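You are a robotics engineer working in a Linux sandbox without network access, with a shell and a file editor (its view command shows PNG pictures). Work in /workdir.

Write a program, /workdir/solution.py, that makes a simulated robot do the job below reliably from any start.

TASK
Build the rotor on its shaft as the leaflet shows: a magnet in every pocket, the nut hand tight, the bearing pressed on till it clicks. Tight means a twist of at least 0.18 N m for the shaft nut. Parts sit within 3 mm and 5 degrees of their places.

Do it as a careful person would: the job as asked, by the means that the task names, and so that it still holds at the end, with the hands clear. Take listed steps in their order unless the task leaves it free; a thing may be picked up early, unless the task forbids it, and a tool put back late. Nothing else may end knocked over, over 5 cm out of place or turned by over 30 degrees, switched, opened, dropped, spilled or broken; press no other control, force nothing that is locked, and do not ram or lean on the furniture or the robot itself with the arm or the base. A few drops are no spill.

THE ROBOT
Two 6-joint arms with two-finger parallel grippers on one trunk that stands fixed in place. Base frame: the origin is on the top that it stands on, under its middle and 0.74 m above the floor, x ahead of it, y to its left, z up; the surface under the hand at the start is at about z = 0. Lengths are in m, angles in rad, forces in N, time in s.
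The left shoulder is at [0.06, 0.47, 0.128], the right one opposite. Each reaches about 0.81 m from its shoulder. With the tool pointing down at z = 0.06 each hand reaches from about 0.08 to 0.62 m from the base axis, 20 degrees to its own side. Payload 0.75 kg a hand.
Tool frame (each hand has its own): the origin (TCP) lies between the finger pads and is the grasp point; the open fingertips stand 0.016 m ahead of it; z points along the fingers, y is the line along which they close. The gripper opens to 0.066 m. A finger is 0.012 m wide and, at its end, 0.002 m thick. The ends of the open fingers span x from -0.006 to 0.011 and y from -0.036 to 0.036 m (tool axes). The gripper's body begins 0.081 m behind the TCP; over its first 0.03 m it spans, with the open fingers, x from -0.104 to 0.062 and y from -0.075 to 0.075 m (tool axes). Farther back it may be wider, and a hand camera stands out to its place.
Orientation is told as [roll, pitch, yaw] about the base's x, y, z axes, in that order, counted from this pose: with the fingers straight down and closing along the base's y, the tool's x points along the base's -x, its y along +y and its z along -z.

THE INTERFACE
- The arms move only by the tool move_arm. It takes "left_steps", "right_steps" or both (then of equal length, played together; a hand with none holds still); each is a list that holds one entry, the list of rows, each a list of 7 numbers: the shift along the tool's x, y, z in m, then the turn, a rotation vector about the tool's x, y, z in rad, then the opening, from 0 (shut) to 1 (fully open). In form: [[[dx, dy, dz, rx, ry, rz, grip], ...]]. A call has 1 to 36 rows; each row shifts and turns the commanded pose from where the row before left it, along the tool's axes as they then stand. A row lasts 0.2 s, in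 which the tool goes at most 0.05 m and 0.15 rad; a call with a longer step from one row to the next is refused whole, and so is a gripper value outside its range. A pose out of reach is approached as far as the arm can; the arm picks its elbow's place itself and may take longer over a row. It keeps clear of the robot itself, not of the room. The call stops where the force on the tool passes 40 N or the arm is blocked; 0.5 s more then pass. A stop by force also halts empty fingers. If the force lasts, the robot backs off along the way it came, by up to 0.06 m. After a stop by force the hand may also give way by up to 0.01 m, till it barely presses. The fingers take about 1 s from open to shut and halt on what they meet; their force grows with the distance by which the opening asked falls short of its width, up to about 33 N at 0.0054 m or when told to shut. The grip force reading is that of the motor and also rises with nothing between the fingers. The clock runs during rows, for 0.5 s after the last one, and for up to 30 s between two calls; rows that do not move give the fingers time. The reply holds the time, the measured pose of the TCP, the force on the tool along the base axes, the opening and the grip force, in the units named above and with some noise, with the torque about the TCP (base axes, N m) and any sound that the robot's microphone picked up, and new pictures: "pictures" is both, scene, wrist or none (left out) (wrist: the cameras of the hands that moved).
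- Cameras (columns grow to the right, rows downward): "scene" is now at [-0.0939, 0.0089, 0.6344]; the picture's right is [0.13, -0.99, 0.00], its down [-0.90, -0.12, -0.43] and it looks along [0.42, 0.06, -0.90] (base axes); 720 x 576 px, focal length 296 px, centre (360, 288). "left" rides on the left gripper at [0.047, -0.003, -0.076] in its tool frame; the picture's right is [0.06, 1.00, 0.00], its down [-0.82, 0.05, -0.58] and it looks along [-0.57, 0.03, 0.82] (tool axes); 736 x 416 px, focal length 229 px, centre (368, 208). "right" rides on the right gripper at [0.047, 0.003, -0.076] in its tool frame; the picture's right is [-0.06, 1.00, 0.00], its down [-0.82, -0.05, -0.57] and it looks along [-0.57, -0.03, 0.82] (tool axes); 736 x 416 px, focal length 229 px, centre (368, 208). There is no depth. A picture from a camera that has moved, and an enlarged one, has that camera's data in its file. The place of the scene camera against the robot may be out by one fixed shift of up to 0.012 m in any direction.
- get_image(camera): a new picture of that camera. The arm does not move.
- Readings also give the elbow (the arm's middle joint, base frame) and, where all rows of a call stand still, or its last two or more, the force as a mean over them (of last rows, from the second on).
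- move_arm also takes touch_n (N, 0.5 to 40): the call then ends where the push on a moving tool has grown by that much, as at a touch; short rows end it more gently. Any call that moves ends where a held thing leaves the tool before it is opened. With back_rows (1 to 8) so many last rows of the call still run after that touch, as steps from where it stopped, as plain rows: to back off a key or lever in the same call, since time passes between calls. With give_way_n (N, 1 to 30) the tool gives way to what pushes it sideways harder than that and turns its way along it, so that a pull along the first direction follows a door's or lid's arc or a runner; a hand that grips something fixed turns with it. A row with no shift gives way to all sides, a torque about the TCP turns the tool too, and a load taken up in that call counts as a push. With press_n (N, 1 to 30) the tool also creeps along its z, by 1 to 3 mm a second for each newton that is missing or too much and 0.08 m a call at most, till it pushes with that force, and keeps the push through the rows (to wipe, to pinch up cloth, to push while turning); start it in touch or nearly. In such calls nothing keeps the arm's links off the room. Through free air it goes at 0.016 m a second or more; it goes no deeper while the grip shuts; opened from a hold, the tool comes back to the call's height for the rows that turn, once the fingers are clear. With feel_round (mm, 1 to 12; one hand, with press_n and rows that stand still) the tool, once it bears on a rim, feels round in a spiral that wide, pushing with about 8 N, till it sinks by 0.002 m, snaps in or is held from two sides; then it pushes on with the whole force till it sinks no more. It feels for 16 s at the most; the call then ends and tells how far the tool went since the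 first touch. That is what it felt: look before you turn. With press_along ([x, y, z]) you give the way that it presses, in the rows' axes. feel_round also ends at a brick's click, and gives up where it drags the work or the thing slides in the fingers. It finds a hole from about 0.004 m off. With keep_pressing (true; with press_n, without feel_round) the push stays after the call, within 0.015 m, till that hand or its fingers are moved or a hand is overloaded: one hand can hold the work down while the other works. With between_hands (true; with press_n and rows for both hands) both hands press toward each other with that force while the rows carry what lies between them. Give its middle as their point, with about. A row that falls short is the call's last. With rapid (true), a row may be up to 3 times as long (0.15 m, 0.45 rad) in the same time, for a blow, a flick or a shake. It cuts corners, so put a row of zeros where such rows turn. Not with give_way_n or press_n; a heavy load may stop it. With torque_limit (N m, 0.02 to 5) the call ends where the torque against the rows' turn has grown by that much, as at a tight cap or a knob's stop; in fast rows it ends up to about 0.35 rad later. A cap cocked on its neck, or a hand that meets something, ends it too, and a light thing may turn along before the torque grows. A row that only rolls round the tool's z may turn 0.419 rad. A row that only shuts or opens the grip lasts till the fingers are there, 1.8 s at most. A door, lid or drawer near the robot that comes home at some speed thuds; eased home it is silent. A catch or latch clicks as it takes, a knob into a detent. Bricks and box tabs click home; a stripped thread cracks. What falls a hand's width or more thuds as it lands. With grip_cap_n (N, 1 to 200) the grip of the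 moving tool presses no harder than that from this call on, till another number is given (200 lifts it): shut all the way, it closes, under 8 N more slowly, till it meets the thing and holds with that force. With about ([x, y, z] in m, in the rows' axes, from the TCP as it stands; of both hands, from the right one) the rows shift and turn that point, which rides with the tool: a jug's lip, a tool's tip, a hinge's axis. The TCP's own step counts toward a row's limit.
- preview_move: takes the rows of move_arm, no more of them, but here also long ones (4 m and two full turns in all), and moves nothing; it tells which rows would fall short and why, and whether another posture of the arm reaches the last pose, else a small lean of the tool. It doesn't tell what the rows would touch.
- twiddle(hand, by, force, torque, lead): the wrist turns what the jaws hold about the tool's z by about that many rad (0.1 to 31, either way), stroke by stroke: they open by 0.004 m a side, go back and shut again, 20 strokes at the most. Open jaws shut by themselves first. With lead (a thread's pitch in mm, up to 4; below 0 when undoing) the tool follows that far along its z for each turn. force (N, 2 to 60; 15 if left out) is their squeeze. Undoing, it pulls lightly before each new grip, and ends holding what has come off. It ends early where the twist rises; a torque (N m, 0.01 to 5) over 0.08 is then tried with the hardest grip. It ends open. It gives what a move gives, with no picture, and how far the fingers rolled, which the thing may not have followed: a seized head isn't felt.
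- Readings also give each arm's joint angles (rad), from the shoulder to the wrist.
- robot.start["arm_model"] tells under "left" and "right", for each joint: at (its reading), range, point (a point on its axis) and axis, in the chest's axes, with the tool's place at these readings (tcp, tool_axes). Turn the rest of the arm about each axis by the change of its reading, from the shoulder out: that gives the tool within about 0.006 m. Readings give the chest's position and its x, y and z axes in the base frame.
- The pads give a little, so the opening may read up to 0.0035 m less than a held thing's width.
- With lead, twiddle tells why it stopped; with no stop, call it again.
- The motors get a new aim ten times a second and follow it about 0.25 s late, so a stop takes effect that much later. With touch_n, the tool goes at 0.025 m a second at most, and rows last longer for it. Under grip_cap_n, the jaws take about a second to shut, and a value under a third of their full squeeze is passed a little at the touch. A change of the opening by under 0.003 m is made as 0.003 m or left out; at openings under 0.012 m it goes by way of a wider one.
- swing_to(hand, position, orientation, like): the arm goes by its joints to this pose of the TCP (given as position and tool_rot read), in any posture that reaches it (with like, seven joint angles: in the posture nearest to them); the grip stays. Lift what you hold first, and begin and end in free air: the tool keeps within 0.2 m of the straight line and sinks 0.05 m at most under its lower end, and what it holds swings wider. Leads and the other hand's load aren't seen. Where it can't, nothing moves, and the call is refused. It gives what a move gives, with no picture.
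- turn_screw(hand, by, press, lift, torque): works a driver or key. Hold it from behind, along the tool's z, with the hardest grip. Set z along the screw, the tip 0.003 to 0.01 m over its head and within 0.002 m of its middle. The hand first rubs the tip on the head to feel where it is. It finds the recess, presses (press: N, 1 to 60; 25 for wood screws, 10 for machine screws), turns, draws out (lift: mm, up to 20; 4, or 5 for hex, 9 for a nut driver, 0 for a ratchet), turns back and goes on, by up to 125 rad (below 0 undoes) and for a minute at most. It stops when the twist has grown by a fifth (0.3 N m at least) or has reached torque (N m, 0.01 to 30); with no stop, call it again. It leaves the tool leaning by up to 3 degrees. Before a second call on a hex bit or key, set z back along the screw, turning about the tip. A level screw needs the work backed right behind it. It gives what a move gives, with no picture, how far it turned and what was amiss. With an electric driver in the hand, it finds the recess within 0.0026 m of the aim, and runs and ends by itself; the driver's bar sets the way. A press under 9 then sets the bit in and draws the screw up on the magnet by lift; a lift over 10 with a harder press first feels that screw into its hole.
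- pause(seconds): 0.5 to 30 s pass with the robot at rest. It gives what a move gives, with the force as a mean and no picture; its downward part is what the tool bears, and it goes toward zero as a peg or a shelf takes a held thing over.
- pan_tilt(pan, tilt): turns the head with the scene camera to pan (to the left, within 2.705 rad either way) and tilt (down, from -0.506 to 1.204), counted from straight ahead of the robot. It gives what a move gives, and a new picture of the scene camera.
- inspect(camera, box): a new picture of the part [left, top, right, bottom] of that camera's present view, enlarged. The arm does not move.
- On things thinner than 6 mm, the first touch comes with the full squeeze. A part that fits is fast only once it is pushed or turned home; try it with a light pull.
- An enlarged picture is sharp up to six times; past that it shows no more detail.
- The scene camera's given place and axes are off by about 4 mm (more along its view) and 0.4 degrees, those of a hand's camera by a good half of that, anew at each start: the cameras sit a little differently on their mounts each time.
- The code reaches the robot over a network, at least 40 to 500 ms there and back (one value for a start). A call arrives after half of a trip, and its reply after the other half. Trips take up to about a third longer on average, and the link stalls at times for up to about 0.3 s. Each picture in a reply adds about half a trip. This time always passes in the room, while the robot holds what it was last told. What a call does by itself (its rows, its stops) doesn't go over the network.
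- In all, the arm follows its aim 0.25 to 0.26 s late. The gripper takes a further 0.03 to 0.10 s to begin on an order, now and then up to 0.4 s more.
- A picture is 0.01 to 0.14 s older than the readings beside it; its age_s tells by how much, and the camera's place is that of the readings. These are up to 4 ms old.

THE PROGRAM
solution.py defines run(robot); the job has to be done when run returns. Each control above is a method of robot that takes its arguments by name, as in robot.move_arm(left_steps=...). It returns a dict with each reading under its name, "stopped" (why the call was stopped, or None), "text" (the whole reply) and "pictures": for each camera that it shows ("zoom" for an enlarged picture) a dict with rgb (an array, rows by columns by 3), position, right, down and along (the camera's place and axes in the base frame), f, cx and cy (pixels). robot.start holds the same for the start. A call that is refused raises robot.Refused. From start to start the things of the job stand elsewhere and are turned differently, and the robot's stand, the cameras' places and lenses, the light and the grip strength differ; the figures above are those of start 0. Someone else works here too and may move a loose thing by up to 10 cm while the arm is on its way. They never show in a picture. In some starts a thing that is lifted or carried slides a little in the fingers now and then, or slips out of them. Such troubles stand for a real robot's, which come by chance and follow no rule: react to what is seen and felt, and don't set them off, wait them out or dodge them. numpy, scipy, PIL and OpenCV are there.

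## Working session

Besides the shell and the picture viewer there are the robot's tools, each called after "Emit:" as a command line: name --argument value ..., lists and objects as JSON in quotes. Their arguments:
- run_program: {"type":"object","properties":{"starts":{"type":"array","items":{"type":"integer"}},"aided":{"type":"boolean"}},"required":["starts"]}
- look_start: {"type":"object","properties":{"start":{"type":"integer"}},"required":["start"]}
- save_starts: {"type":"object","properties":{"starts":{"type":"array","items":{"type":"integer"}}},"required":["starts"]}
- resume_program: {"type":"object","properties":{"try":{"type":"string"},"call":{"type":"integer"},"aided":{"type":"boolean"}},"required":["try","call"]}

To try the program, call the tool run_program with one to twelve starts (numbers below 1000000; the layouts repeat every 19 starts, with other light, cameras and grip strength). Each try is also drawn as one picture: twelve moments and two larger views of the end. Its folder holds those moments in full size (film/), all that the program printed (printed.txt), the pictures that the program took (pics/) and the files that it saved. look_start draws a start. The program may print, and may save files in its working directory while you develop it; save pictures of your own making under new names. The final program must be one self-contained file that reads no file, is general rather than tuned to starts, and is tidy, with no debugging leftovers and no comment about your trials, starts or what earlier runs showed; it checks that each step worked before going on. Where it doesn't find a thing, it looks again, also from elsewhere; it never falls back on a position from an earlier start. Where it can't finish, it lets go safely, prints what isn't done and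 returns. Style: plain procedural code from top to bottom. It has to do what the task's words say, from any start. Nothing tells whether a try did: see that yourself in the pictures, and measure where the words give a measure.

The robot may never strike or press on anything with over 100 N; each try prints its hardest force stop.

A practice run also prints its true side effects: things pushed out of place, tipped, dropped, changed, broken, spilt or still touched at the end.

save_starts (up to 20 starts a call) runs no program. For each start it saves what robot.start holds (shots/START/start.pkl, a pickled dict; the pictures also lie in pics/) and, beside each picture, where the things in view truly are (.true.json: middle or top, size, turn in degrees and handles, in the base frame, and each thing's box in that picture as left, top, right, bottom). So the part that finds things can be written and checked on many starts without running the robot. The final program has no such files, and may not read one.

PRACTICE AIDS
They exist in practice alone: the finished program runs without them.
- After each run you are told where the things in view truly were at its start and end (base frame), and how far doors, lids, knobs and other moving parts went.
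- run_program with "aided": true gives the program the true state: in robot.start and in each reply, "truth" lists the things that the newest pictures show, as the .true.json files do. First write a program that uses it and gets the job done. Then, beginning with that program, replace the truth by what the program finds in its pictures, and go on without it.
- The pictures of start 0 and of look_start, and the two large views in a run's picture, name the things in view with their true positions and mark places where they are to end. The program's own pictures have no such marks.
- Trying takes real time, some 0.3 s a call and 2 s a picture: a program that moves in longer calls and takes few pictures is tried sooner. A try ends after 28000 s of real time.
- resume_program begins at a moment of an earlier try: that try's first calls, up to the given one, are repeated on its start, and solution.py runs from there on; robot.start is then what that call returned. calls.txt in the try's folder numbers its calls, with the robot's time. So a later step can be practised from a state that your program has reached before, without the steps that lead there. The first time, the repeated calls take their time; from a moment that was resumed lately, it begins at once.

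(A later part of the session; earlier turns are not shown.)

Emit:
run_program --starts '[0,3,16]' --aided true

```text
start 0: the program ran to its end; ended at 203 s after 174 calls; force stops 0; side effects: none; picture: runs/007_start0/film.png
truly, at the start (base frame, m): lamination stack middle [0.351, 0.041, 0.016], turned 68.0 degrees; brass end disc middle [0.215, 0.142, 0.017], turned -120.0 degrees; brass end disc middle [0.215, 0.238, 0.017], turned -40.0 degrees; magnet blank middle [0.222, -0.14, 0.02], turned -90.0 degrees; magnet blank middle [0.222, -0.19, 0.02], turned -90.0 degrees; magnet blank middle [0.222, -0.24, 0.02], turned -90.0 degrees; magnet blank middle [0.278, -0.14, 0.02], turned -90.0 degrees; magnet blank middle [0.278, -0.19, 0.02], turned -90.0 degrees; magnet blank middle [0.278, -0.24, 0.02], turned -90.0 degrees; shaft nut middle [0.348, -0.096, 0.005], turned 174.0 degrees; rotor bearing middle [0.109, -0.245, 0.005], turned -10.0 degrees; clipboard middle [0.515, 0.46, 0.009], turned -95.0 degrees; rotor leaflet middle [0.521, 0.073, 0.133], turned -95.0 degrees
truly, at the end (base frame, m): lamination stack middle [0.351, 0.041, 0.016], turned 68.0 degrees; brass end disc middle [0.215, 0.142, 0.017], turned -120.0 degrees; brass end disc middle [0.215, 0.238, 0.017], turned -40.0 degrees; magnet blank middle [0.222, -0.14, 0.02], turned -90.0 degrees; magnet blank middle [0.222, -0.19, 0.02], turned -90.0 degrees; magnet blank middle [0.222, -0.24, 0.02], turned -90.0 degrees; magnet blank middle [0.278, -0.14, 0.02], turned -90.0 degrees; magnet blank middle [0.278, -0.19, 0.02], turned -90.0 degrees; magnet blank middle [0.278, -0.24, 0.02], turned -90.0 degrees; shaft nut middle [0.348, -0.096, 0.005],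 turned 174.0 degrees; rotor bearing middle [0.109, -0.245, 0.005], turned -10.0 degrees; clipboard middle [0.515, 0.46, 0.009], turned -95.0 degrees
 0.2 -4.6] rot deg [ 1.09 -0.51  0.29] F [0.6, -1.3, 1.5] T [0.03, 0.01, 0.02] gap 0.066 0.2 None
near t=162.0 cmd [ 0.253 -0.     0.16 ] err mm [ 1.   1.6 -4.8] rot deg [ 1.2  -0.51  0.29] F [-1.4, 3.0, -1.0] T [-0.05, -0.07, -0.03] gap 0.066 0.0 None
near t=164.7 cmd [ 0.256 -0.     0.16 ] err mm [ 1.9  2.9 -4.8] rot deg [ 1.2  -0.4   0.29] F [-1.3, 2.2, -1.1] T [0.03, -0.01, 0.02] gap 0.066 0.1 None
near t=167.4 cmd [ 0.253 -0.     0.16 ] err mm [ 4.9  2.7 -4.9] rot deg [ 1.2  -0.4   0.29] F [-1.4, 2.4, -0.7] T [0.02, -0.02, 0.04] gap 0.066 0.0 None
near t=170.0 cmd [ 0.25 -0.    0.16] err mm [ 4.5  1.4 -5.1] rot deg [ 1.2  -0.4   0.18] F [1.1, -1.5, 0.3] T [0.08, 0.04, -0.02] gap 0.066 0.1 None
near t=172.7 cmd [0.25  0.003 0.16 ] err mm [  3.5   0.1 -11.7] rot deg [ 1.6  -0.17  0.23] F [1.2, -3.9, 0.4] T [0.03, 0.01, 0.0] gap 0.066 0.0 None
near t=175.4 cmd [0.25  0.006 0.16 ] err mm [  2.6  -0.2 -16.5] rot deg [2.18 0.   0.23] F [1.9, -4.0, 0.8] T [0.04, 0.05, -0.01] gap 0.066 0.0 None
near t=178.0 cmd [0.25  0.003 0.16 ] err mm [  2.5   1.6 -13.9] rot deg [ 1.89 -0.23  0.18] F [-0.7, 1.1, -0.9] T [-0.04, -0.01, -0.02] gap 0.066 0.1 None
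near t=180.7 cmd [ 0.25 -0.    0.16] err mm [ 3.3  1.7 -6.4] rot deg [ 1.15 -0.51  0.23] F [-0.5, 3.0, -1.2] T [-0.07, 0.03, -0.03] gap 0.066 0.1 None
near t=183.3 cmd [ 0.25  -0.     0.164] err mm [ 3.2  1.2 -4.8] rot deg [ 1.03 -0.51  0.23] F [-1.5, 4.0, -0.8] T [-0.07, -0.03, -0.04] gap 0.066 0.1 None
near t=186.0 cmd [ 0.25 -0.    0.16] err mm [ 3.8  0.5 -2.8] rot deg [ 0.8  -0.57  0.18] F [0.3, -1.1, 1.4] T [0.03, 0.03, 0.0] gap 0.066 0.0 None
near t=188.7 cmd [ 0.25 -0.    0.16] err mm [ 3.4  0.5 -6.1] rot deg [ 0.94 -0.66  0.01] F [1.1, -1.2, 0.2] T [0.01, 0.08, 0.01] gap 0.066 0.1 None
near t=191.4 cmd [ 0.25 -0.    0.16] err mm [ 3.   0.4 -6.5] rot deg [ 0.96 -0.57 -0.5 ] F [0.5, -0.6, 1.1] T [0.0, -0.04, -0.01] gap 0.066 0.1 None
near t=194.0 cmd [ 0.25 -0.    0.16] err mm [ 2.7  0.5 -6.5] rot deg [ 1.05 -0.48  0.18] F [-0.1, 1.0, -1.5] T [-0.01, -0.06, -0.02] gap 0.066 0.1 None
near t=196.7 cmd [ 0.25 -0.    0.16] err mm [ 3.1  0.7 -6.6] rot deg [ 0.98 -0.57  0.52] F [0.0, 0.1, 0.2] T [-0.05, 0.01, 0.0] gap 0.066 0.0 None
 t=199.0 cmd [ 0.25 -0.    0.2 ] err mm [ 1.4  2.1 -5.6] rot deg [ 0.86 -0.68  0.41] F [-2.0, 2.9, -0.9] T [-0.04, -0.01, 0.0] gap 0.066 0.1 None
 t=203.1 cmd [0.3  0.45 0.25] err mm [-1.2 -0.3 -4.7] rot deg [ 0.4   0.52 -0.  ] F [1.5, 0.0, -1.3] T [-0.03, -0.06, 0.02] gap 0.066 0.2 None

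start 3: the program ran to its end; ended at 145 s after 174 calls; force stops 0; side effects: none; picture: runs/007_start3/film.png
truly, at the start (base frame, m): lamination stack middle [0.286, 0.175, 0.016], turned -36.0 degrees; brass end disc middle [0.165, 0.142, 0.017], turned -120.0 degrees; brass end disc middle [0.167, 0.238, 0.017], turned -44.0 degrees; magnet blank middle [0.172, -0.14, 0.02], turned -90.0 degrees; magnet blank middle [0.172, -0.19, 0.02], turned -90.0 degrees; magnet blank middle [0.172, -0.24, 0.02], turned -90.0 degrees; magnet blank middle [0.228, -0.14, 0.02], turned -90.0 degrees; magnet blank middle [0.228, -0.19, 0.02], turned -90.0 degrees; magnet blank middle [0.228, -0.24, 0.02], turned -90.0 degrees; shaft nut middle [0.36, -0.293, 0.005], turned -162.0 degrees; rotor bearing middle [0.319, 0.057, 0.005], turned -38.0 degrees; rotor leaflet middle [0.513, -0.037, 0.133], turned -87.0 degrees
truly, at the end (base frame, m): lamination stack middle [0.286, 0.175, 0.016], turned -36.0 degrees; brass end disc middle [0.165, 0.142, 0.017], turned -120.0 degrees; brass end disc middle [0.167, 0.238, 0.017], turned -44.0 degrees; magnet blank middle [0.172, -0.14, 0.02], turned -90.0 degrees; magnet blank middle [0.172, -0.19, 0.02], turned -90.0 degrees; magnet blank middle [0.172, -0.24, 0.02], turned -90.0 degrees; magnet blank middle [0.228, -0.14, 0.02], turned -90.0 degrees; magnet blank middle [0.228, -0.19, 0.02], turned -90.0 degrees; magnet blank middle [0.228, -0.24, 0.02], turned -90.0 degrees; shaft nut middle [0.36, -0.293, 0.005], turned -162.0 degrees; rotor bearing middle [0.319, 0.057, 0.005], turned -38.0 degrees; clipboard middle [0.465, 0.46, 0.009], turned -95.0 degrees
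 0.0 None
far t=117.8 cmd [ 0.2  -0.    0.16] err mm [1.5 0.3 2.2] rot deg [-0.23 -0.29 -0.  ] F [0.3, -2.0, 1.4] T [0.08, 0.01, -0.01] gap 0.066 0.0 None
near t=119.4 cmd [ 0.203 -0.     0.16 ] err mm [0.9 0.9 1.9] rot deg [-0.23 -0.23 -0.  ] F [0.5, -0.3, 1.0] T [0.08, 0.02, 0.0] gap 0.066 0.1 None
near t=121.0 cmd [ 0.206 -0.     0.16 ] err mm [0.4 1.8 1.6] rot deg [-0.23 -0.23 -0.  ] F [0.3, 1.3, 0.4] T [0.07, -0.05, 0.01] gap 0.066 0.2 None
near t=122.6 cmd [ 0.203 -0.     0.16 ] err mm [3.4 1.8 1.4] rot deg [-0.11 -0.23 -0.  ] F [0.1, 0.0, 0.9] T [0.05, -0.03, 0.0] gap 0.066 0.0 None
near t=124.2 cmd [ 0.2  -0.    0.16] err mm [3.3 1.  1.2] rot deg [-0.11 -0.23 -0.11] F [0.2, -0.6, 1.0] T [0.06, 0.03, 0.0] gap 0.066 0.1 None
near t=125.8 cmd [0.2   0.003 0.16 ] err mm [ 2.5  0.1 -4.3] rot deg [0.52 0.   0.  ] F [-0.6, -1.7, 1.1] T [0.02, 0.04, 0.01] gap 0.066 0.0 None
near t=127.4 cmd [0.2   0.006 0.16 ] err mm [ 1.7 -0.3 -9.1] rot deg [ 0.92  0.11 -0.12] F [1.7, -4.5, 0.8] T [0.06, 0.04, -0.01] gap 0.066 0.0 None
near t=129.0 cmd [0.2   0.003 0.16 ] err mm [ 1.8  2.4 -8.4] rot deg [ 0.8   0.11 -0.12] F [0.4, 0.7, -1.9] T [-0.08, 0.0, 0.03] gap 0.066 0.1 None
near t=130.6 cmd [ 0.2  -0.    0.16] err mm [ 1.3  2.  -2.2] rot deg [ 0.11 -0.11 -0.11] F [0.0, 3.5, -0.8] T [-0.1, -0.01, -0.02] gap 0.066 0.1 None
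near t=132.2 cmd [ 0.2   -0.     0.164] err mm [ 1.5  1.9 -1.7] rot deg [ 0.11 -0.11 -0.11] F [-0.8, 3.6, -1.6] T [-0.09, -0.01, -0.03] gap 0.066 0.1 None
near t=133.8 cmd [ 0.2  -0.    0.16] err mm [1.4 1.  1.8] rot deg [-0.11 -0.17 -0.11] F [0.0, -0.5, 1.0] T [0.08, 0.09, 0.02] gap 0.066 0.0 None
near t=135.4 cmd [ 0.2  -0.    0.16] err mm [0.6 0.8 1.7] rot deg [-0.11 -0.29 -0.34] F [0.5, 0.6, 1.5] T [0.0, 0.02, -0.02] gap 0.066 0.0 None
near t=137.0 cmd [ 0.2  -0.    0.16] err mm [0.8 1.  1.4] rot deg [-0.1  -0.29 -0.39] F [0.6, -1.1, 1.4] T [0.08, 0.03, -0.01] gap 0.066 0.1 None
near t=138.6 cmd [ 0.2  -0.    0.16] err mm [0.9 1.  1.3] rot deg [ 0.02 -0.4   0.41] F [0.1, 1.2, 0.1] T [0.01, 0.03, -0.01] gap 0.066 0.1 None
near t=140.2 cmd [ 0.2  -0.    0.16] err mm [0.7 0.9 1.2] rot deg [ 0.   -0.34  0.23] F [-0.7, 0.9, 1.8] T [0.01, 0.05, 0.0] gap 0.066 0.0 None
 t=141.4 cmd [ 0.2 -0.   0.2] err mm [ 0.2  1.9 -1.1] rot deg [ 0.   -0.29 -0.  ] F [-0.2, 3.5, -1.5] T [-0.04, -0.04, 0.0] gap 0.066 0.0 None
 t=145.2 cmd [0.3  0.45 0.25] err mm [-1.6 -0.5 -8.2] rot deg [-0.8   0.29  0.  ] F [-1.5, 1.2, -1.0] T [0.05, -0.09, -0.01] gap 0.066 0.1 None

start 16: the program ran to its end; ended at 149 s after 174 calls; force stops 0; side effects: none; picture: runs/007_start16/film.png
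truly, at the start (base frame, m): lamination stack middle [0.018, 0.264, 0.016], turned 97.0 degrees; brass end disc middle [0.114, 0.144, 0.017], turned -116.0 degrees; brass end disc middle [0.115, 0.238, 0.017], turned -40.0 degrees; magnet blank middle [0.122, -0.14, 0.02], turned -90.0 degrees; magnet blank middle [0.122, -0.19, 0.02], turned -90.0 degrees; magnet blank middle [0.122, -0.24, 0.02], turned -90.0 degrees; magnet blank middle [0.178, -0.14, 0.02], turned -90.0 degrees; magnet blank middle [0.178, -0.19, 0.02], turned -90.0 degrees; magnet blank middle [0.178, -0.24, 0.02], turned -90.0 degrees; shaft nut middle [0.206, 0.067, 0.005], turned 176.0 degrees; rotor bearing middle [0.247, -0.266, 0.005], turned 11.0 degrees; clipboard middle [0.415, 0.46, 0.009], turned -95.0 degrees; rotor leaflet middle [0.458, 0.041, 0.133], turned -103.0 degrees
truly, at the end (base frame, m): lamination stack middle [0.018, 0.264, 0.016], turned 97.0 degrees; brass end disc middle [0.114, 0.144, 0.017], turned -116.0 degrees; brass end disc middle [0.115, 0.238, 0.017], turned -40.0 degrees; magnet blank middle [0.122, -0.14, 0.02], turned -90.0 degrees; magnet blank middle [0.122, -0.19, 0.02], turned -90.0 degrees; magnet blank middle [0.122, -0.24, 0.02], turned -90.0 degrees; magnet blank middle [0.178, -0.14, 0.02], turned -90.0 degrees; magnet blank middle [0.178, -0.19, 0.02], turned -90.0 degrees; magnet blank middle [0.178, -0.24, 0.02], turned -90.0 degrees; shaft nut middle [0.206, 0.067, 0.005], turned 176.0 degrees; rotor bearing middle [0.247, -0.266, 0.005], turned 11.0 degrees; clipboard middle [0.415, 0.46, 0.009], turned -95.0 degrees
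0.8 -1.7] rot deg [ 0.8  -0.91  0.29] F [-0.2, -0.5, 0.5] T [0.07, 0.02, 0.02] gap 0.066 0.0 None
near t=121.4 cmd [ 0.153 -0.     0.16 ] err mm [-1.3  1.  -2.4] rot deg [ 0.8  -0.92  0.01] F [0.5, -0.2, 1.0] T [0.05, 0.02, 0.01] gap 0.066 0.0 None
near t=123.1 cmd [ 0.156 -0.     0.16 ] err mm [-1.   0.7 -3.9] rot deg [ 0.8  -0.92  0.01] F [-1.0, -0.9, 1.1] T [0.1, 0.03, 0.01] gap 0.066 0.1 None
near t=124.8 cmd [ 0.153 -0.     0.16 ] err mm [ 1.7  1.4 -5.6] rot deg [ 0.92 -0.92  0.01] F [0.4, -0.1, 1.0] T [0.0, -0.01, 0.02] gap 0.066 0.1 None
near t=126.5 cmd [ 0.15 -0.    0.16] err mm [ 2.   1.3 -6.6] rot deg [ 1.09 -0.8  -0.11] F [-0.5, -1.5, -0.6] T [0.09, -0.01, -0.03] gap 0.066 0.1 None
near t=128.3 cmd [0.15  0.003 0.16 ] err mm [  1.6   0.3 -10.6] rot deg [ 1.55 -0.8  -0.1 ] F [0.4, -2.8, 1.2] T [0.02, 0.01, -0.02] gap 0.066 0.2 None
near t=129.9 cmd [0.15  0.006 0.16 ] err mm [  1.   -0.2 -15.2] rot deg [ 2.12 -0.69 -0.16] F [0.4, -4.4, 0.7] T [0.05, 0.01, 0.0] gap 0.066 0.1 None
near t=131.7 cmd [0.15  0.003 0.16 ] err mm [  1.    2.7 -14.8] rot deg [ 2.   -0.69 -0.16] F [-0.7, 1.3, -0.5] T [0.02, 0.02, -0.03] gap 0.066 0.0 None
near t=133.4 cmd [ 0.15 -0.    0.16] err mm [ 1.6  2.9 -8.2] rot deg [ 1.32 -0.8  -0.16] F [0.1, 2.0, -0.9] T [-0.07, -0.02, 0.0] gap 0.066 0.0 None
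near t=135.1 cmd [ 0.15  -0.     0.164] err mm [  1.4   3.1 -10.8] rot deg [ 1.49 -0.81 -0.22] F [0.3, 1.6, -1.0] T [-0.03, 0.0, -0.01] gap 0.066 0.1 None
near t=136.9 cmd [ 0.15 -0.    0.16] err mm [ 1.6  1.8 -6.5] rot deg [ 1.09 -0.8  -0.16] F [0.4, -0.6, 1.3] T [0.05, 0.03, -0.01] gap 0.066 0.0 None
near t=138.6 cmd [ 0.15 -0.    0.16] err mm [ 1.5  1.8 -6.6] rot deg [ 1.12 -0.88 -0.1 ] F [-0.9, 1.9, 0.6] T [-0.05, -0.01, -0.03] gap 0.066 0.0 None
near t=140.3 cmd [ 0.15 -0.    0.16] err mm [ 1.5  1.7 -6.6] rot deg [ 1.09 -0.84 -0.21] F [-0.8, 1.2, -0.5] T [-0.04, 0.01, -0.01] gap 0.066 0.0 None
near t=142.1 cmd [ 0.15 -0.    0.16] err mm [ 1.5  1.6 -6.6] rot deg [ 1.12 -0.88  0.13] F [-0.3, 1.3, 0.5] T [0.02, 0.01, 0.05] gap 0.066 0.0 None
near t=143.8 cmd [ 0.15 -0.    0.16] err mm [ 1.4  1.5 -6.7] rot deg [ 1.09 -0.8   0.41] F [-0.6, 1.3, -0.2] T [0.01, 0.01, 0.0] gap 0.066 0.1 None
 t=145.1 cmd [ 0.15 -0.    0.2 ] err mm [ 1.   2.  -8.7] rot deg [ 1.38 -0.8   0.41] F [-0.6, 3.8, -0.5] T [-0.07, -0.03, 0.02] gap 0.066 0.1 None
 t=148.9 cmd [0.3  0.45 0.25] err mm [ 0.4 -0.3 -0.9] rot deg [ 0.23 -0.29  0.  ] F [-1.5, 0.7, -1.4] T [0.02, -0.08, -0.02] gap 0.066 0.1 None
```

```bash
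ls /workdir/runs
```

```text
002_start0
003_start0
004_start0
005_start0
006_start0
007_start0
007_start16
007_start3
```

```bash
cd /workdir; ls; ls dev tmp runs; wc -l dev/*.py
```

```text
dev
pics
runs
shots
solution.py
start0
tmp
dev:
base0.py
dbg.py
e1.py
e2.py
e3.py
e4.py
e5.py
p1_geom.py
p2_models.py
p3_vision.py
vis0.py

runs:
002_start0
003_start0
004_start0
005_start0
006_start0
007_start0
007_start16
007_start3

tmp:
C.npy
a.py
ba.py
ba1.py
ba2.py
ba3.py
ba4.py
ba5.py
bearing.png
cam.py
cams.pkl
disc.png
fleft.png
fright.png
kin.py
m.png
m2.png
mont.py
nut.png
ov.py
ov0.png
ov12.png
ov18.png
ov6.png
stack.png
   48 dev/base0.py
   11 dev/dbg.py
   22 dev/e1.py
   36 dev/e2.py
   13 dev/e3.py
   29 dev/e4.py
   19 dev/e5.py
   83 dev/p1_geom.py
  111 dev/p2_models.py
  174 dev/p3_vision.py
   80 dev/vis0.py
  626 total
```

```bash
cd /workdir; cat dev/p1_geom.py dev/p2_models.py
```

```text
"""Builds the rotor: disc, stack, six magnets, disc, nut, bearing."""
from types import SimpleNamespace

import cv2
import numpy as np
from scipy.spatial.transform import Rotation

# ---------------------------------------------------------------- geometry
# A pose is a 4 x 4 matrix. A part's frame has its origin in the middle of its underside.

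MM = 0.001
DEG = np.pi / 180
UP = np.array([0.0, 0.0, 1.0])
FINGERS_DOWN = np.diag([-1.0, 1.0, -1.0])


def rot(vector):
    return Rotation.from_rotvec(vector).as_matrix()


def rotvec(matrix):
    return Rotation.from_matrix(matrix[:3, :3]).as_rotvec()


def rz(angle):
    c, s = np.cos(angle), np.sin(angle)
    return np.array([[c, -s, 0], [s, c, 0], [0, 0, 1.0]])


def pose(position=(0, 0, 0), axes=np.eye(3)):
    T = np.eye(4)
    T[:3, :3], T[:3, 3] = axes, position
    return T


def inv(T):
    return pose(-T[:3, :3].T @ T[:3, 3], T[:3, :3].T)


def apply(T, points):
    return np.asarray(points) @ T[:3, :3].T + T[:3, 3]


def shifted(T, shift):
    return pose(T[:3, 3] + shift, T[:3, :3])


def nudged(T, change):
    """The pose shifted by change[:3] and turned about its own origin by change[3:]."""
    return pose(T[:3, 3] + change[:3], rot(change[3:]) @ T[:3, :3])


def difference(A, B):
    """The change that nudges B onto A."""
    return np.r_[A[:3, 3] - B[:3, 3], rotvec(A[:3, :3] @ B[:3, :3].T)]


def heading(T):
    return np.arctan2(T[1, 0] - T[0, 1], T[0, 0] + T[1, 1])


def lean(T):
    return np.arccos(np.clip(T[2, 2], -1, 1))


def wrap(angle, period=2 * np.pi):
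    return (angle + period / 2) % period - period / 2


def norm(vectors):
    return np.linalg.norm(vectors, axis=-1)


def unit(vectors):
    return vectors / np.maximum(norm(vectors), 1e-12)[..., None]


def grid(half, step, heights=(0.0,)):
    """Shifts that fill a level square."""
    line = np.arange(-round(half / step), round(half / step) + 1) * step
    return np.stack(np.meshgrid(line, line, heights), -1).reshape(-1, 3)


# ---------------------------------------------------------------- outlines of the parts (sizes in mm)
# An outline has a row for each sample of an edge: its point, its tangent, the side from which it
# is seen, and the colour that grows outward across it (zero where any contrast will do).

ANY = np.zeros(3)
DARK = np.array([0.58, 0.58, 0.58])
YELLOW = np.array([-0.6, -0.2, 0.8])
RED = np.array([-0.8, 0.6, 0.2])


def level_edge(points, tangents, z, seen, colour):
    count = len(points)
    tangents = np.c_[tangents, np.zeros(count)]
    outward = np.cross(tangents, UP)
    side = {"top": np.tile(UP, (count, 1)), "near": outward, "far": -outward}[seen]
    return np.c_[points * MM, np.full(count, z * MM), tangents, side, np.tile(colour, (count, 1))]


def ring(radius, z, count, seen="top", colour=ANY, at=(0, 0), arc=(0, 360)):
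    a = (arc[0] + (np.arange(count) + 0.5) / count * (arc[1] - arc[0])) * DEG
    return level_edge(radius * np.c_[np.cos(a), np.sin(a)] + at, np.c_[-np.sin(a), np.cos(a)], z, seen, colour)


def chain(corners, z, step, seen="top", colour=ANY):
    """Straight level edges from corner to corner, counterclockwise."""
    edges = []
    for a, b in zip(np.array(corners[:-1], float), np.array(corners[1:], float)):
        along = np.linspace(0, 1, max(2, round(norm(b - a) / step)) + 2)[1:-1, None]
        edges.append(level_edge(a + along * (b - a), np.tile(unit(b - a), (len(along), 1)), z, seen, colour))
    return np.vstack(edges)


def rectangle(hx, hy, z, step, seen="top", colour=ANY, at=(0, 0)):
    return chain(np.array([(hx, -hy), (hx, hy), (-hx, hy), (-hx, -hy), (hx, -hy)]) + at, z, step, seen, colour)


def hexagon(radius, z, step, seen="top", colour=ANY):
    a = np.arange(7) * 60 * DEG
    return chain(radius * np.c_[np.cos(a), np.sin(a)], z, step, seen, colour)


def segment(a, b, count, side, colour=ANY):
    a, b = np.array(a) * MM, np.array(b) * MM
    along = np.linspace(0, 1, count + 2)[1:-1, None]
    return np.c_[a + along * (b - a), np.tile(np.r_[unit(b - a), side, colour], (count, 1))]


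def placed(T, edges):
    R = T[:3, :3]
    return np.c_[apply(T, edges[:, :3]), edges[:, 3:6] @ R.T, edges[:, 6:9] @ R.T, edges[:, 9:]]


def repeated(edges, count):
    return np.vstack([placed(pose(axes=rz(2 * np.pi * k / count)), edges) for k in range(count)])


def cylinder(radius, z0, z1):
    """Corner points of a solid, for hiding what lies behind it."""
    return np.vstack([ring(radius, z, 24)[:, :3] for z in (z0, z1)])


def cuboid(xs, ys, zs):
    return np.stack(np.meshgrid(xs, ys, zs), -1).reshape(-1, 3) * MM


# The key and all keyways point along their part's x.
STAND_BASE = np.vstack([
    rectangle(54.4, 54.4, 11.7, 9, "far"), rectangle(55, 55, 0, 9, "near"),
    repeated(np.vstack([ring(4.35, 15.2, 14, "far", DARK, (43, 43)), ring(4.35, 12, 14, "near", DARK, (43, 43))]), 4),
    ring(23.9, 12, 36, "near", DARK), ring(23.9, 23.6, 36, "far", DARK)])
STAND_HEXAGON = placed(pose(axes=rz(30 * DEG)), hexagon(18.05, 33, 4))
STAND_KEY = np.vstack([segment((9.8, 2.43, 47), (9.8, 2.43, 82), 10, (1, 0, 0), DARK),
                       segment((9.8, -2.43, 82), (9.8, -2.43, 47), 10, (1, 0, 0), DARK)])
STAND_TIP = np.vstack([ring(5.02, 120.5, 24), ring(3.9, 122.1, 16, "near"), ring(6.04, 109.3, 20, "near")])
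STAND = np.vstack([STAND_BASE, STAND_HEXAGON, ring(13, 43.2, 24), STAND_TIP])
STAND_SOLIDS = [(23.5, 12, 24), (17, 26, 33), (13, 34, 43), (9, 44, 98), (6.5, 99, 109), (5.5, 110, 122)]

TRAY = np.vstack([rectangle(42, 72, 13, 9, "far", YELLOW), rectangle(42, 72, 3, 9, "near", YELLOW)])
TRAY_SLOTS = [pose((x * MM, y * MM, 4 * MM)) for y in (50, 0, -50) for x in (-28, 28)]

DISC_RIM = np.vstack([ring(27, 5.4, 60, "far", YELLOW), ring(27, 0.6, 60, "near", YELLOW)])
DISC_KEYWAY = chain([(8.3, -2.95), (11.3, -2.95), (11.3, 2.95), (8.3, 2.95)], 5.6, 0.7)

STACK_POCKETS = placed(pose(axes=rz(30 * DEG)), repeated(rectangle(2.73, 8.76, 32, 2.2, "top", DARK, (20.74, 0)), 6))
STACK_KEYWAY = chain([(8, -2.62), (10.75, -2.62), (10.75, 2.62), (8, 2.62)], 32, 0.9, "top", DARK)
STACK = np.vstack([ring(27, 32, 48), ring(27, 0, 36, "near"), STACK_POCKETS, ring(8.18, 32, 20, "top", DARK, arc=(25, 335))])

NUT = np.vstack([hexagon(13.86, 8.8, 1.6, "far", DARK), hexagon(13.86, 0, 1.6, "near", DARK), ring(8.25, 9, 30)])

BEARING = np.vstack([ring(16, 9.2, 36, "far"), ring(13.3, 10, 48, "top", RED), ring(9.43, 10, 36, "top", -RED)])


def finger_edges(gap):
    """The fingertips' outline as the hand's camera sees it, in the tool's frame."""
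    edges = []
    for side in (1, -1):
        y = side * gap / 2 / MM
        corners = [(14.9, y + side * 14.6, -13.7), (8.85, y + side * 1.25, 16.3), (8.85, y, 16.3), (-1.05, y, 16.3), (-7.8, y, -23.7)]
        for k in (0, 2, 3):
            a, b = corners[k:k + 2][::-side]
            edges.append(segment(a, b, 14, (0, 0, -1), DARK))
    return np.vstack(edges)


def finger_solids(gap):
    """Corner points of each finger, in the tool's frame."""
    sections = [((-1.3, 9.1), 2, 16.5), ((-8.2, 15.5), 15.5, -14), ((-20, 30), 27, -50), ((-24, 28), 27, -68)]
    return [np.vstack([cuboid(xs, side * (gap / 2 / MM + np.array([0, thick])), [z]) for xs, thick, z in sections])
            for side in (1, -1)]
```

```bash
cd /workdir; cat dev/p3_vision.py dev/dbg.py dev/base0.py dev/e5.py tmp/kin.py tmp/cam.py
```

```text
# ---------------------------------------------------------------- finding outlines in pictures


def camera_pose(picture):
    axes = np.c_[picture["right"], picture["down"], picture["along"]]
    return pose(picture["position"], Rotation.from_matrix(axes).as_matrix())


def make_view(picture, camera):
    """A picture with its camera's pose. Square roots of the colours even out dark and light."""
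    image = cv2.GaussianBlur(np.sqrt(picture["rgb"].astype(np.float32) * 255), (0, 0), 0.8)
    return SimpleNamespace(image=image, camera=camera, f=picture["f"], hidden=np.zeros(image.shape[:2], np.uint8),
                           centre=np.array([picture["cx"], picture["cy"]]) - 0.5)


def to_pixels(view, points):
    """Pixels of points that are given in the camera's frame."""
    return points[..., :2] / np.maximum(points[..., 2:], 0.004) * view.f + view.centre


def project(view, points):
    return to_pixels(view, apply(inv(view.camera), points))


def sample(image, pixels):
    pixels = pixels.astype(np.float32)
    return cv2.remap(image, pixels[..., 0], pixels[..., 1], cv2.INTER_LINEAR, borderMode=cv2.BORDER_REPLICATE)


def hide(view, points, margin=2):
    """Marks what a convex solid covers in the view."""
    hull = cv2.convexHull(np.round(project(view, points)).astype(np.int32))
    cv2.fillConvexPoly(view.hidden, hull, 1)
    cv2.polylines(view.hidden, [hull], True, 1, 2 * margin + 1)


def unshaded(view, T, edges, solids):
    """The samples that the part's own upright cylinders (radius, foot, top) leave in sight."""
    P = edges[:, :3] / MM
    ray = apply(inv(T), view.camera[:3, 3]) / MM - P
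    keep = np.ones(len(P), bool)
    for radius, foot, top in solids:
        nearest = -np.sum(P[:, :2] * ray[:, :2], 1) / np.sum(ray[:, :2] ** 2, 1)
        along = np.clip(nearest, (foot - P[:, 2]) / ray[:, 2], (top - P[:, 2]) / ray[:, 2])
        keep &= (P[:, 2] > foot + 0.3) | (norm(P[:, :2] + along[:, None] * ray[:, :2]) > radius)
    return edges[keep]


def facing_samples(view, T, edges):
    """Of the samples that face the camera: point in the camera's frame, pixel, outward normal, colour."""
    E = placed(inv(view.camera) @ T, edges)
    E = E[(np.sum(E[:, 6:9] * unit(E[:, :3]), 1) < -0.04) & (E[:, 2] > 0.02)]
    pixels = to_pixels(view, E[:, :3])
    tangent = unit(to_pixels(view, E[:, :3] + 1e-4 * E[:, 3:6]) - pixels)
    return E[:, :3], pixels, np.c_[-tangent[:, 1], tangent[:, 0]], E[:, 9:]


def in_sight(view, pixels):
    size = np.array(view.hidden.shape[::-1])
    u, v = np.clip(np.round(pixels), 0, size - 1).astype(int).T
    return np.all((pixels > 3) & (pixels < size - 4), 1) & (view.hidden[v, u] == 0)


def nearest_edges(view, pixels, normals, colours, reach, spread):
    """How far along each normal the likeliest edge lies (px), and its contrast (0 for none)."""
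    steps = np.arange(-np.ceil(reach) - 1, np.ceil(reach) + 1.1, 0.5)
    across = pixels[:, None] + steps[:, None] * normals[:, None]
    tangents = np.c_[normals[:, 1], -normals[:, 0]][:, None]
    profile = np.mean([sample(view.image, across + k * spread * tangents) for k in (-1, -0.5, 0, 0.5, 1)], 0)
    slope = profile[:, 2:] - profile[:, :-2]
    slope = np.where(colours.any(1)[:, None], np.einsum("nkc,nc->nk", slope, colours), norm(slope))
    before, here, after, steps = slope[:, :-2], slope[:, 1:-1], slope[:, 2:], steps[2:-2]
    peak = (here >= before) & (here > after) & (here > 2)
    merit = peak * np.sqrt(np.abs(here)) * np.exp(-(steps / reach) ** 2)
    best = np.arange(len(pixels)), merit.argmax(1)
    bend = np.minimum(before[best] - 2 * here[best] + after[best], -1e-6)
    offset = steps[best[1]] + np.clip(0.25 * (before[best] - after[best]) / bend, -0.5, 0.5)
    return offset, here[best] * peak[best]


def measure(view, T, edges, reach):
    """For the samples in sight: offset to the picture's edge (m), its contrast, how the offset
    changes with a nudge of the pose, and the size of a pixel there."""
    points, pixels, normals, colours = facing_samples(view, T, edges)
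    seen = in_sight(view, pixels)
    if seen.sum() < 3:
        return np.zeros(0), np.zeros(0), np.zeros((0, 6)), MM
    points, pixels, normals, colours = points[seen], pixels[seen], normals[seen], colours[seen]
    pixel = np.median(points[:, 2]) / view.f
    offset, contrast = nearest_edges(view, pixels, normals, colours, max(reach / pixel, 1.8), np.clip(0.5 * MM / pixel, 1, 4))
    way = np.c_[normals, -np.sum(normals * points[:, :2], 1) / points[:, 2]] * (view.f * pixel / points[:, 2:])
    way = way @ view.camera[:3, :3].T
    return offset * pixel, contrast, np.c_[way, np.cross(apply(view.camera, points) - T[:3, 3], way)], pixel


def support(view, T, edges):
    """The share of the samples in sight that lie on an edge of the picture, and their number."""
    offset, contrast, _, pixel = measure(view, T, edges, 0.7 * MM)
    good = (contrast > 2.8) & (np.abs(offset) < max(0.35 * MM, pixel))
    return (good.mean() if len(good) else 0.0), len(good)


def fit(view, T, edges, doubt, reaches=(2.5, 1.6, 1.0, 0.6, 0.5), expected=None):
    """Refines a part's pose. doubt: how far it may be from the expected pose, for the
    shift along (mm) and the turn about (degrees) the base's axes. reaches: in mm."""
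    expected = T if expected is None else expected
    firmness = np.diag(1 / (np.array(doubt) * np.repeat([MM, DEG], 3)) ** 2)
    for reach in reaches:
        offset, contrast, J, pixel = measure(view, T, edges, reach * MM)
        scatter = max(0.25 * reach * MM, 0.6 * pixel)
        away, change = difference(T, expected), np.zeros(6)
        for _ in range(6):
            weight = np.minimum(contrast / 8, 1) / (scatter ** 2 + (offset - J @ change) ** 2) / 3
            change = np.linalg.solve(J.T @ (weight[:, None] * J) + firmness, J.T @ (weight * offset) - firmness @ away)
        T = nudged(T, change)
    return T


def edge_maps(view, scale, colours):
    """For each colour and each of 16 directions, how clearly such an edge runs through each pixel."""
    image = cv2.resize(view.image, None, fx=scale, fy=scale, interpolation=cv2.INTER_AREA)
    gx, gy = (cv2.Sobel(image, cv2.CV_32F, *order) / 8 for order in ((1, 0), (0, 1)))
    hidden = cv2.resize(view.hidden, image.shape[1::-1], interpolation=cv2.INTER_NEAREST) > 0
    maps = np.zeros((len(colours), 16) + image.shape[:2], np.float32)
    for k in range(16):
        c, s = float(np.cos(k * np.pi / 8)), float(np.sin(k * np.pi / 8))
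        across, along = c * gx + s * gy, c * gy - s * gx
        for i, colour in enumerate(colours.astype(np.float32)):
            slope = across @ colour - np.abs(along @ colour) if colour.any() else norm(across) - norm(along)
            clarity = np.where(hidden, 0, np.maximum(slope, 0) / (np.abs(slope) + 4)).astype(np.float32)
            maps[i, k] = cv2.blur(cv2.dilate(clarity, np.ones((3, 3))), (3, 3))
    maps[:, :, hidden] = 0.2
    maps[..., [0, -1], :] = maps[..., [0, -1]] = 0.1
    return maps


def search(view, poses, edges, shifts, pixel):
    """Tries each pose with each shift, at a coarseness of pixel (m).
    Gives the merits, poses by shifts."""
    camera = inv(view.camera)
    scale = min(1.0, max(apply(camera, poses[0][:3, 3])[2], 0.08) / view.f / pixel)
    colours = np.unique(edges[:, 9:], axis=0)
    maps = edge_maps(view, scale, colours)
    height, width = maps.shape[2:]
    shifts = (shifts @ camera[:3, :3].T).astype(np.float32)
    merits = np.zeros((len(poses), len(shifts)), np.float32)
    for merit, T in zip(merits, poses):
        points, _, normals, wanted = facing_samples(view, T, edges)
        kinds = norm(wanted[:, None] - colours).argmin(1)
        ways = np.round(np.arctan2(normals[:, 1], normals[:, 0]) * 8 / np.pi).astype(int) % 16
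        for point, kind, way in zip(points.astype(np.float32), kinds, ways):
            u, v = ((to_pixels(view, point + shifts) + 0.5) * scale).T
            merit += maps[kind, way, np.clip(v, 0, height - 1).astype(int), np.clip(u, 0, width - 1).astype(int)]
        merit /= max(len(points), 1)
    return merits


def best_places(view, poses, edges, shifts, pixel, count=1, apart=0.02):
    """The best results of a search that lie apart from each other, as (merit, pose)."""
    merits = search(view, poses, edges, shifts, pixel)
    which, merit = merits.argmax(0), merits.max(0)
    found = []
    while len(found) < count and merit.max() > 0:
        k = merit.argmax()
        found.append((merit[k], shifted(poses[which[k]], shifts[k])))
        merit = np.where(norm(shifts - shifts[k]) < apart, 0, merit)
    return found


def turned(T, angles):
    """The pose turned about its own z by each of the angles (degrees)."""
    return [T @ pose(axes=rz(a * DEG)) for a in angles]


def draw(view, items, name=None, scale=1):
    from PIL import Image
    im = np.clip(view.image, 0, 255).astype(np.uint8)
    im[view.hidden > 0] = (im[view.hidden > 0] * 0.7 + np.array([0, 0, 50])).astype(np.uint8)
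    im = cv2.resize(im, None, fx=scale, fy=scale, interpolation=cv2.INTER_CUBIC)
    for k, (T, edges) in enumerate(items):
        _, px, n, _ = facing_samples(view, T, edges)
        for u, nn in zip(px[in_sight(view, px)], n):
            cv2.circle(im, tuple(int(v) for v in np.round(((u + 0.5) * scale - 0.5) * 16)), 16, [(255, 0, 0), (0, 255, 0), (255, 0, 255), (0, 0, 255)][k % 4], -1, cv2.LINE_AA, 4)
    if name: Image.fromarray(im).save(name)
    return im
import pickle
import numpy as np
from scipy.spatial.transform import Rotation as Rot
np.set_printoptions(precision=4, suppress=True, linewidth=200)
R0=np.diag([-1.,1,-1])
def rpy(r): return Rot.from_euler('xyz',r).as_matrix()@R0
def torpy(R): return Rot.from_matrix(R@R0).as_euler('xyz')
S={}
LOG=[]
def init(robot):
    S['robot']=robot; S['last']=robot.start
    for h in('left','right'):
        S[h]=dict(p=np.array(robot.start[h+'_position']),R=rpy(robot.start[h+'_tool_rot']),g=1.0)
def note(r,tag=''):
    S['last']=r
    LOG.append((tag,{k:v for k,v in r.items() if k!='pictures'},{c:{k:v for k,v in p.items() if k!='rgb'} for c,p in r.get('pictures',{}).items()}))
def save():
    pickle.dump(LOG,open('log.pkl','wb'))
def rows_to(h,p,R,g=None,v=0.03,w=0.12,n=None):
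    c=S[h]; g=c['g'] if g is None else g
    rv=Rot.from_matrix(c['R'].T@R).as_rotvec()
    d=np.asarray(p)-c['p']
    if n is None: n=max(1,int(np.ceil(max(np.linalg.norm(d)/v,np.linalg.norm(rv)/w))))
    rows=[];Rc=c['R']
    for i in range(n):
        rows.append([*map(float,Rc.T@d/n),*map(float,rv/n),float(g)])
        Rc=Rc@Rot.from_rotvec(rv/n).as_matrix()
    c['p']=np.array(p,float);c['R']=R;c['g']=g
    return rows
def show(h,r,tag=''):
    c=S[h]
    print(f"{tag} t={r['time_s']:.1f} cmd",c['p'],'err mm',((np.array(r[h+'_position'])-c['p'])*1000).round(1),'rot deg',np.degrees(Rot.from_matrix(rpy(r[h+'_tool_rot'])@c['R'].T).as_rotvec()).round(2),'F',r[h+'_wrist_force'],'T',r[h+'_ft_torque'],'gap',r[h+'_finger_gap'],r[h+'_gripper_force'],r['stopped'])
def go(h,p,R=None,g=None,v=0.03,w=0.12,n=None,wait=0,tag='',**kw):
    R=S[h]['R'] if R is None else R
    rows=rows_to(h,p,R,g,v,w,n)
    rows+=[[0,0,0,0,0,0,S[h]['g']]]*wait
    for i in range(0,len(rows),36):
        r=S['robot'].move_arm(**{h+'_steps':[rows[i:i+36]]},**kw)
    note(r,tag); show(h,r,tag)
    return r
def pic(cam,tag=''):
    r=S['robot'].get_image(camera=cam); note(r,tag); return r['pictures'][cam]
def zoom(cam,box,tag=''):
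    r=S['robot'].inspect(camera=cam,box=[int(b) for b in box]); note(r,tag); return r['pictures']['zoom']
def proj(p,X):
    d=np.asarray(X)-p['position']
    z=d@p['along']
    return np.stack([p['cx']+p['f']*(d@p['right'])/z,p['cy']+p['f']*(d@p['down'])/z],-1)
def run(robot):
    init(robot)
    rng=np.random.default_rng(0)
    tr={t['name']:t for t in robot.start['truth']}
    mags=np.array([t['centre'] for t in robot.start['truth'] if t['name'].startswith('magnet')])
    sh=np.r_[mags.mean(0)[:2]+[0,0.19],0]
    go('left',[0.3,0.45,0.25],rpy([0,0,0]));go('right',[0.3,-0.45,0.25],rpy([0,0,0]))
    for h,sg in (('right',-1),('left',1)):
        def shot(tag):
            p=pic(h,tag)
            c=proj(p,sh+[0,0,0.05]); half=130; hh=half*416/736
            c=np.clip(c,[half,hh],[736-half,416-hh])
            zoom(h,[c[0]-half,c[1]-hh,c[0]+half,c[1]+hh],tag+'z')
        for off,z,yaw in [((0,0),0.19,0),((0,0),0.19,0.8),((0,0),0.19,1.6),((0,0),0.19,2.4),((0,0),0.19,3.1),((0,0.05),0.19,1.6),((0.03,0.12),0.17,1.6),((-0.05,0.14),0.12,1.3),((0.1,0.14),0.1,2.0),((0.0,0.24),0.1,1.57),((0,0.1),0.19,0.5),((0,0),0.19,-0.8),((0,0),0.19,-1.5),((0,0),0.16,0)]:
            go(h,sh+[off[0],sg*off[1],z],rpy([0,0,-sg*yaw]),wait=3,tag='far'); shot('far')
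        for d in [(3,0,0,0),(3,0,0,0),(-3,0,0,0),(-3,0,0,0),(0,3,0,0),(0,3,0,0),(0,-3,0,0),(0,-3,0,0),(0,0,4,0),(0,0,-4,0),(0,0,0,2),(0,0,0,2),(0,0,0,-2),(0,0,0,-2)]:
            go(h,S[h]['p']+np.array(d[:3])/1000,Rot.from_rotvec([0,0,np.radians(d[3])]).as_matrix()@S[h]['R'],wait=3,tag='near'); shot('near')
        go(h,sh+[0,0,0.2]); go(h,[0.3,sg*0.45,0.25],rpy([0,0,0]))
    save()
import numpy as np, pickle
from scipy.spatial.transform import Rotation as Rot
from scipy.optimize import least_squares
np.set_printoptions(precision=4, suppress=True, linewidth=200)
R0=np.diag([-1.,1,-1])
def rpy(r): return Rot.from_euler('xyz',r).as_matrix()@R0
def fk(m,q):
    R=np.eye(3);t=np.zeros(3)
    for i in range(7):
        a=np.array(m['axis'][i]);
        if not a.any(): continue
        a=a/np.linalg.norm(a);p=np.array(m['point'][i])
        Ri=Rot.from_rotvec(a*(q[i]-m['at'][i])).as_matrix()
        t=t+R@(p-Ri@p);R=R@Ri
    return R@np.array(m['tcp'])+t+[0,0,0.128], R@np.array(m['tool_axes']).T
def ik(m,p,R,q0):
    idx=[0,1,3,4,5,6]
    def f(x):
        q=np.zeros(7);q[idx]=x
        pp,RR=fk(m,q)
        return np.r_[pp-p,0.2*Rot.from_matrix(RR@R.T).as_rotvec()]
    x=least_squares(f,np.array(q0)[idx]).x
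    q=np.zeros(7);q[idx]=x;return q
import json, numpy as np
from PIL import Image
def load(path):
    d=json.load(open(path+'.json'))
    for k in ('position','right','down','along'): d[k]=np.array(d[k])
    d['rgb']=np.array(Image.open(path+'.png').convert('RGB'))
    return d
def ray(p,u,v):
    d=p['along']+p['right']*(u-p['cx'])/p['f']+p['down']*(v-p['cy'])/p['f']
    return d
def onz(p,u,v,z):
    d=ray(p,u,v); return p['position']+d*(z-p['position'][2])/d[2]
def proj(p,X):
    d=np.asarray(X)-p['position']
    z=d@p['along']
    return np.stack([p['cx']+p['f']*(d@p['right'])/z,p['cy']+p['f']*(d@p['down'])/z],-1)
```

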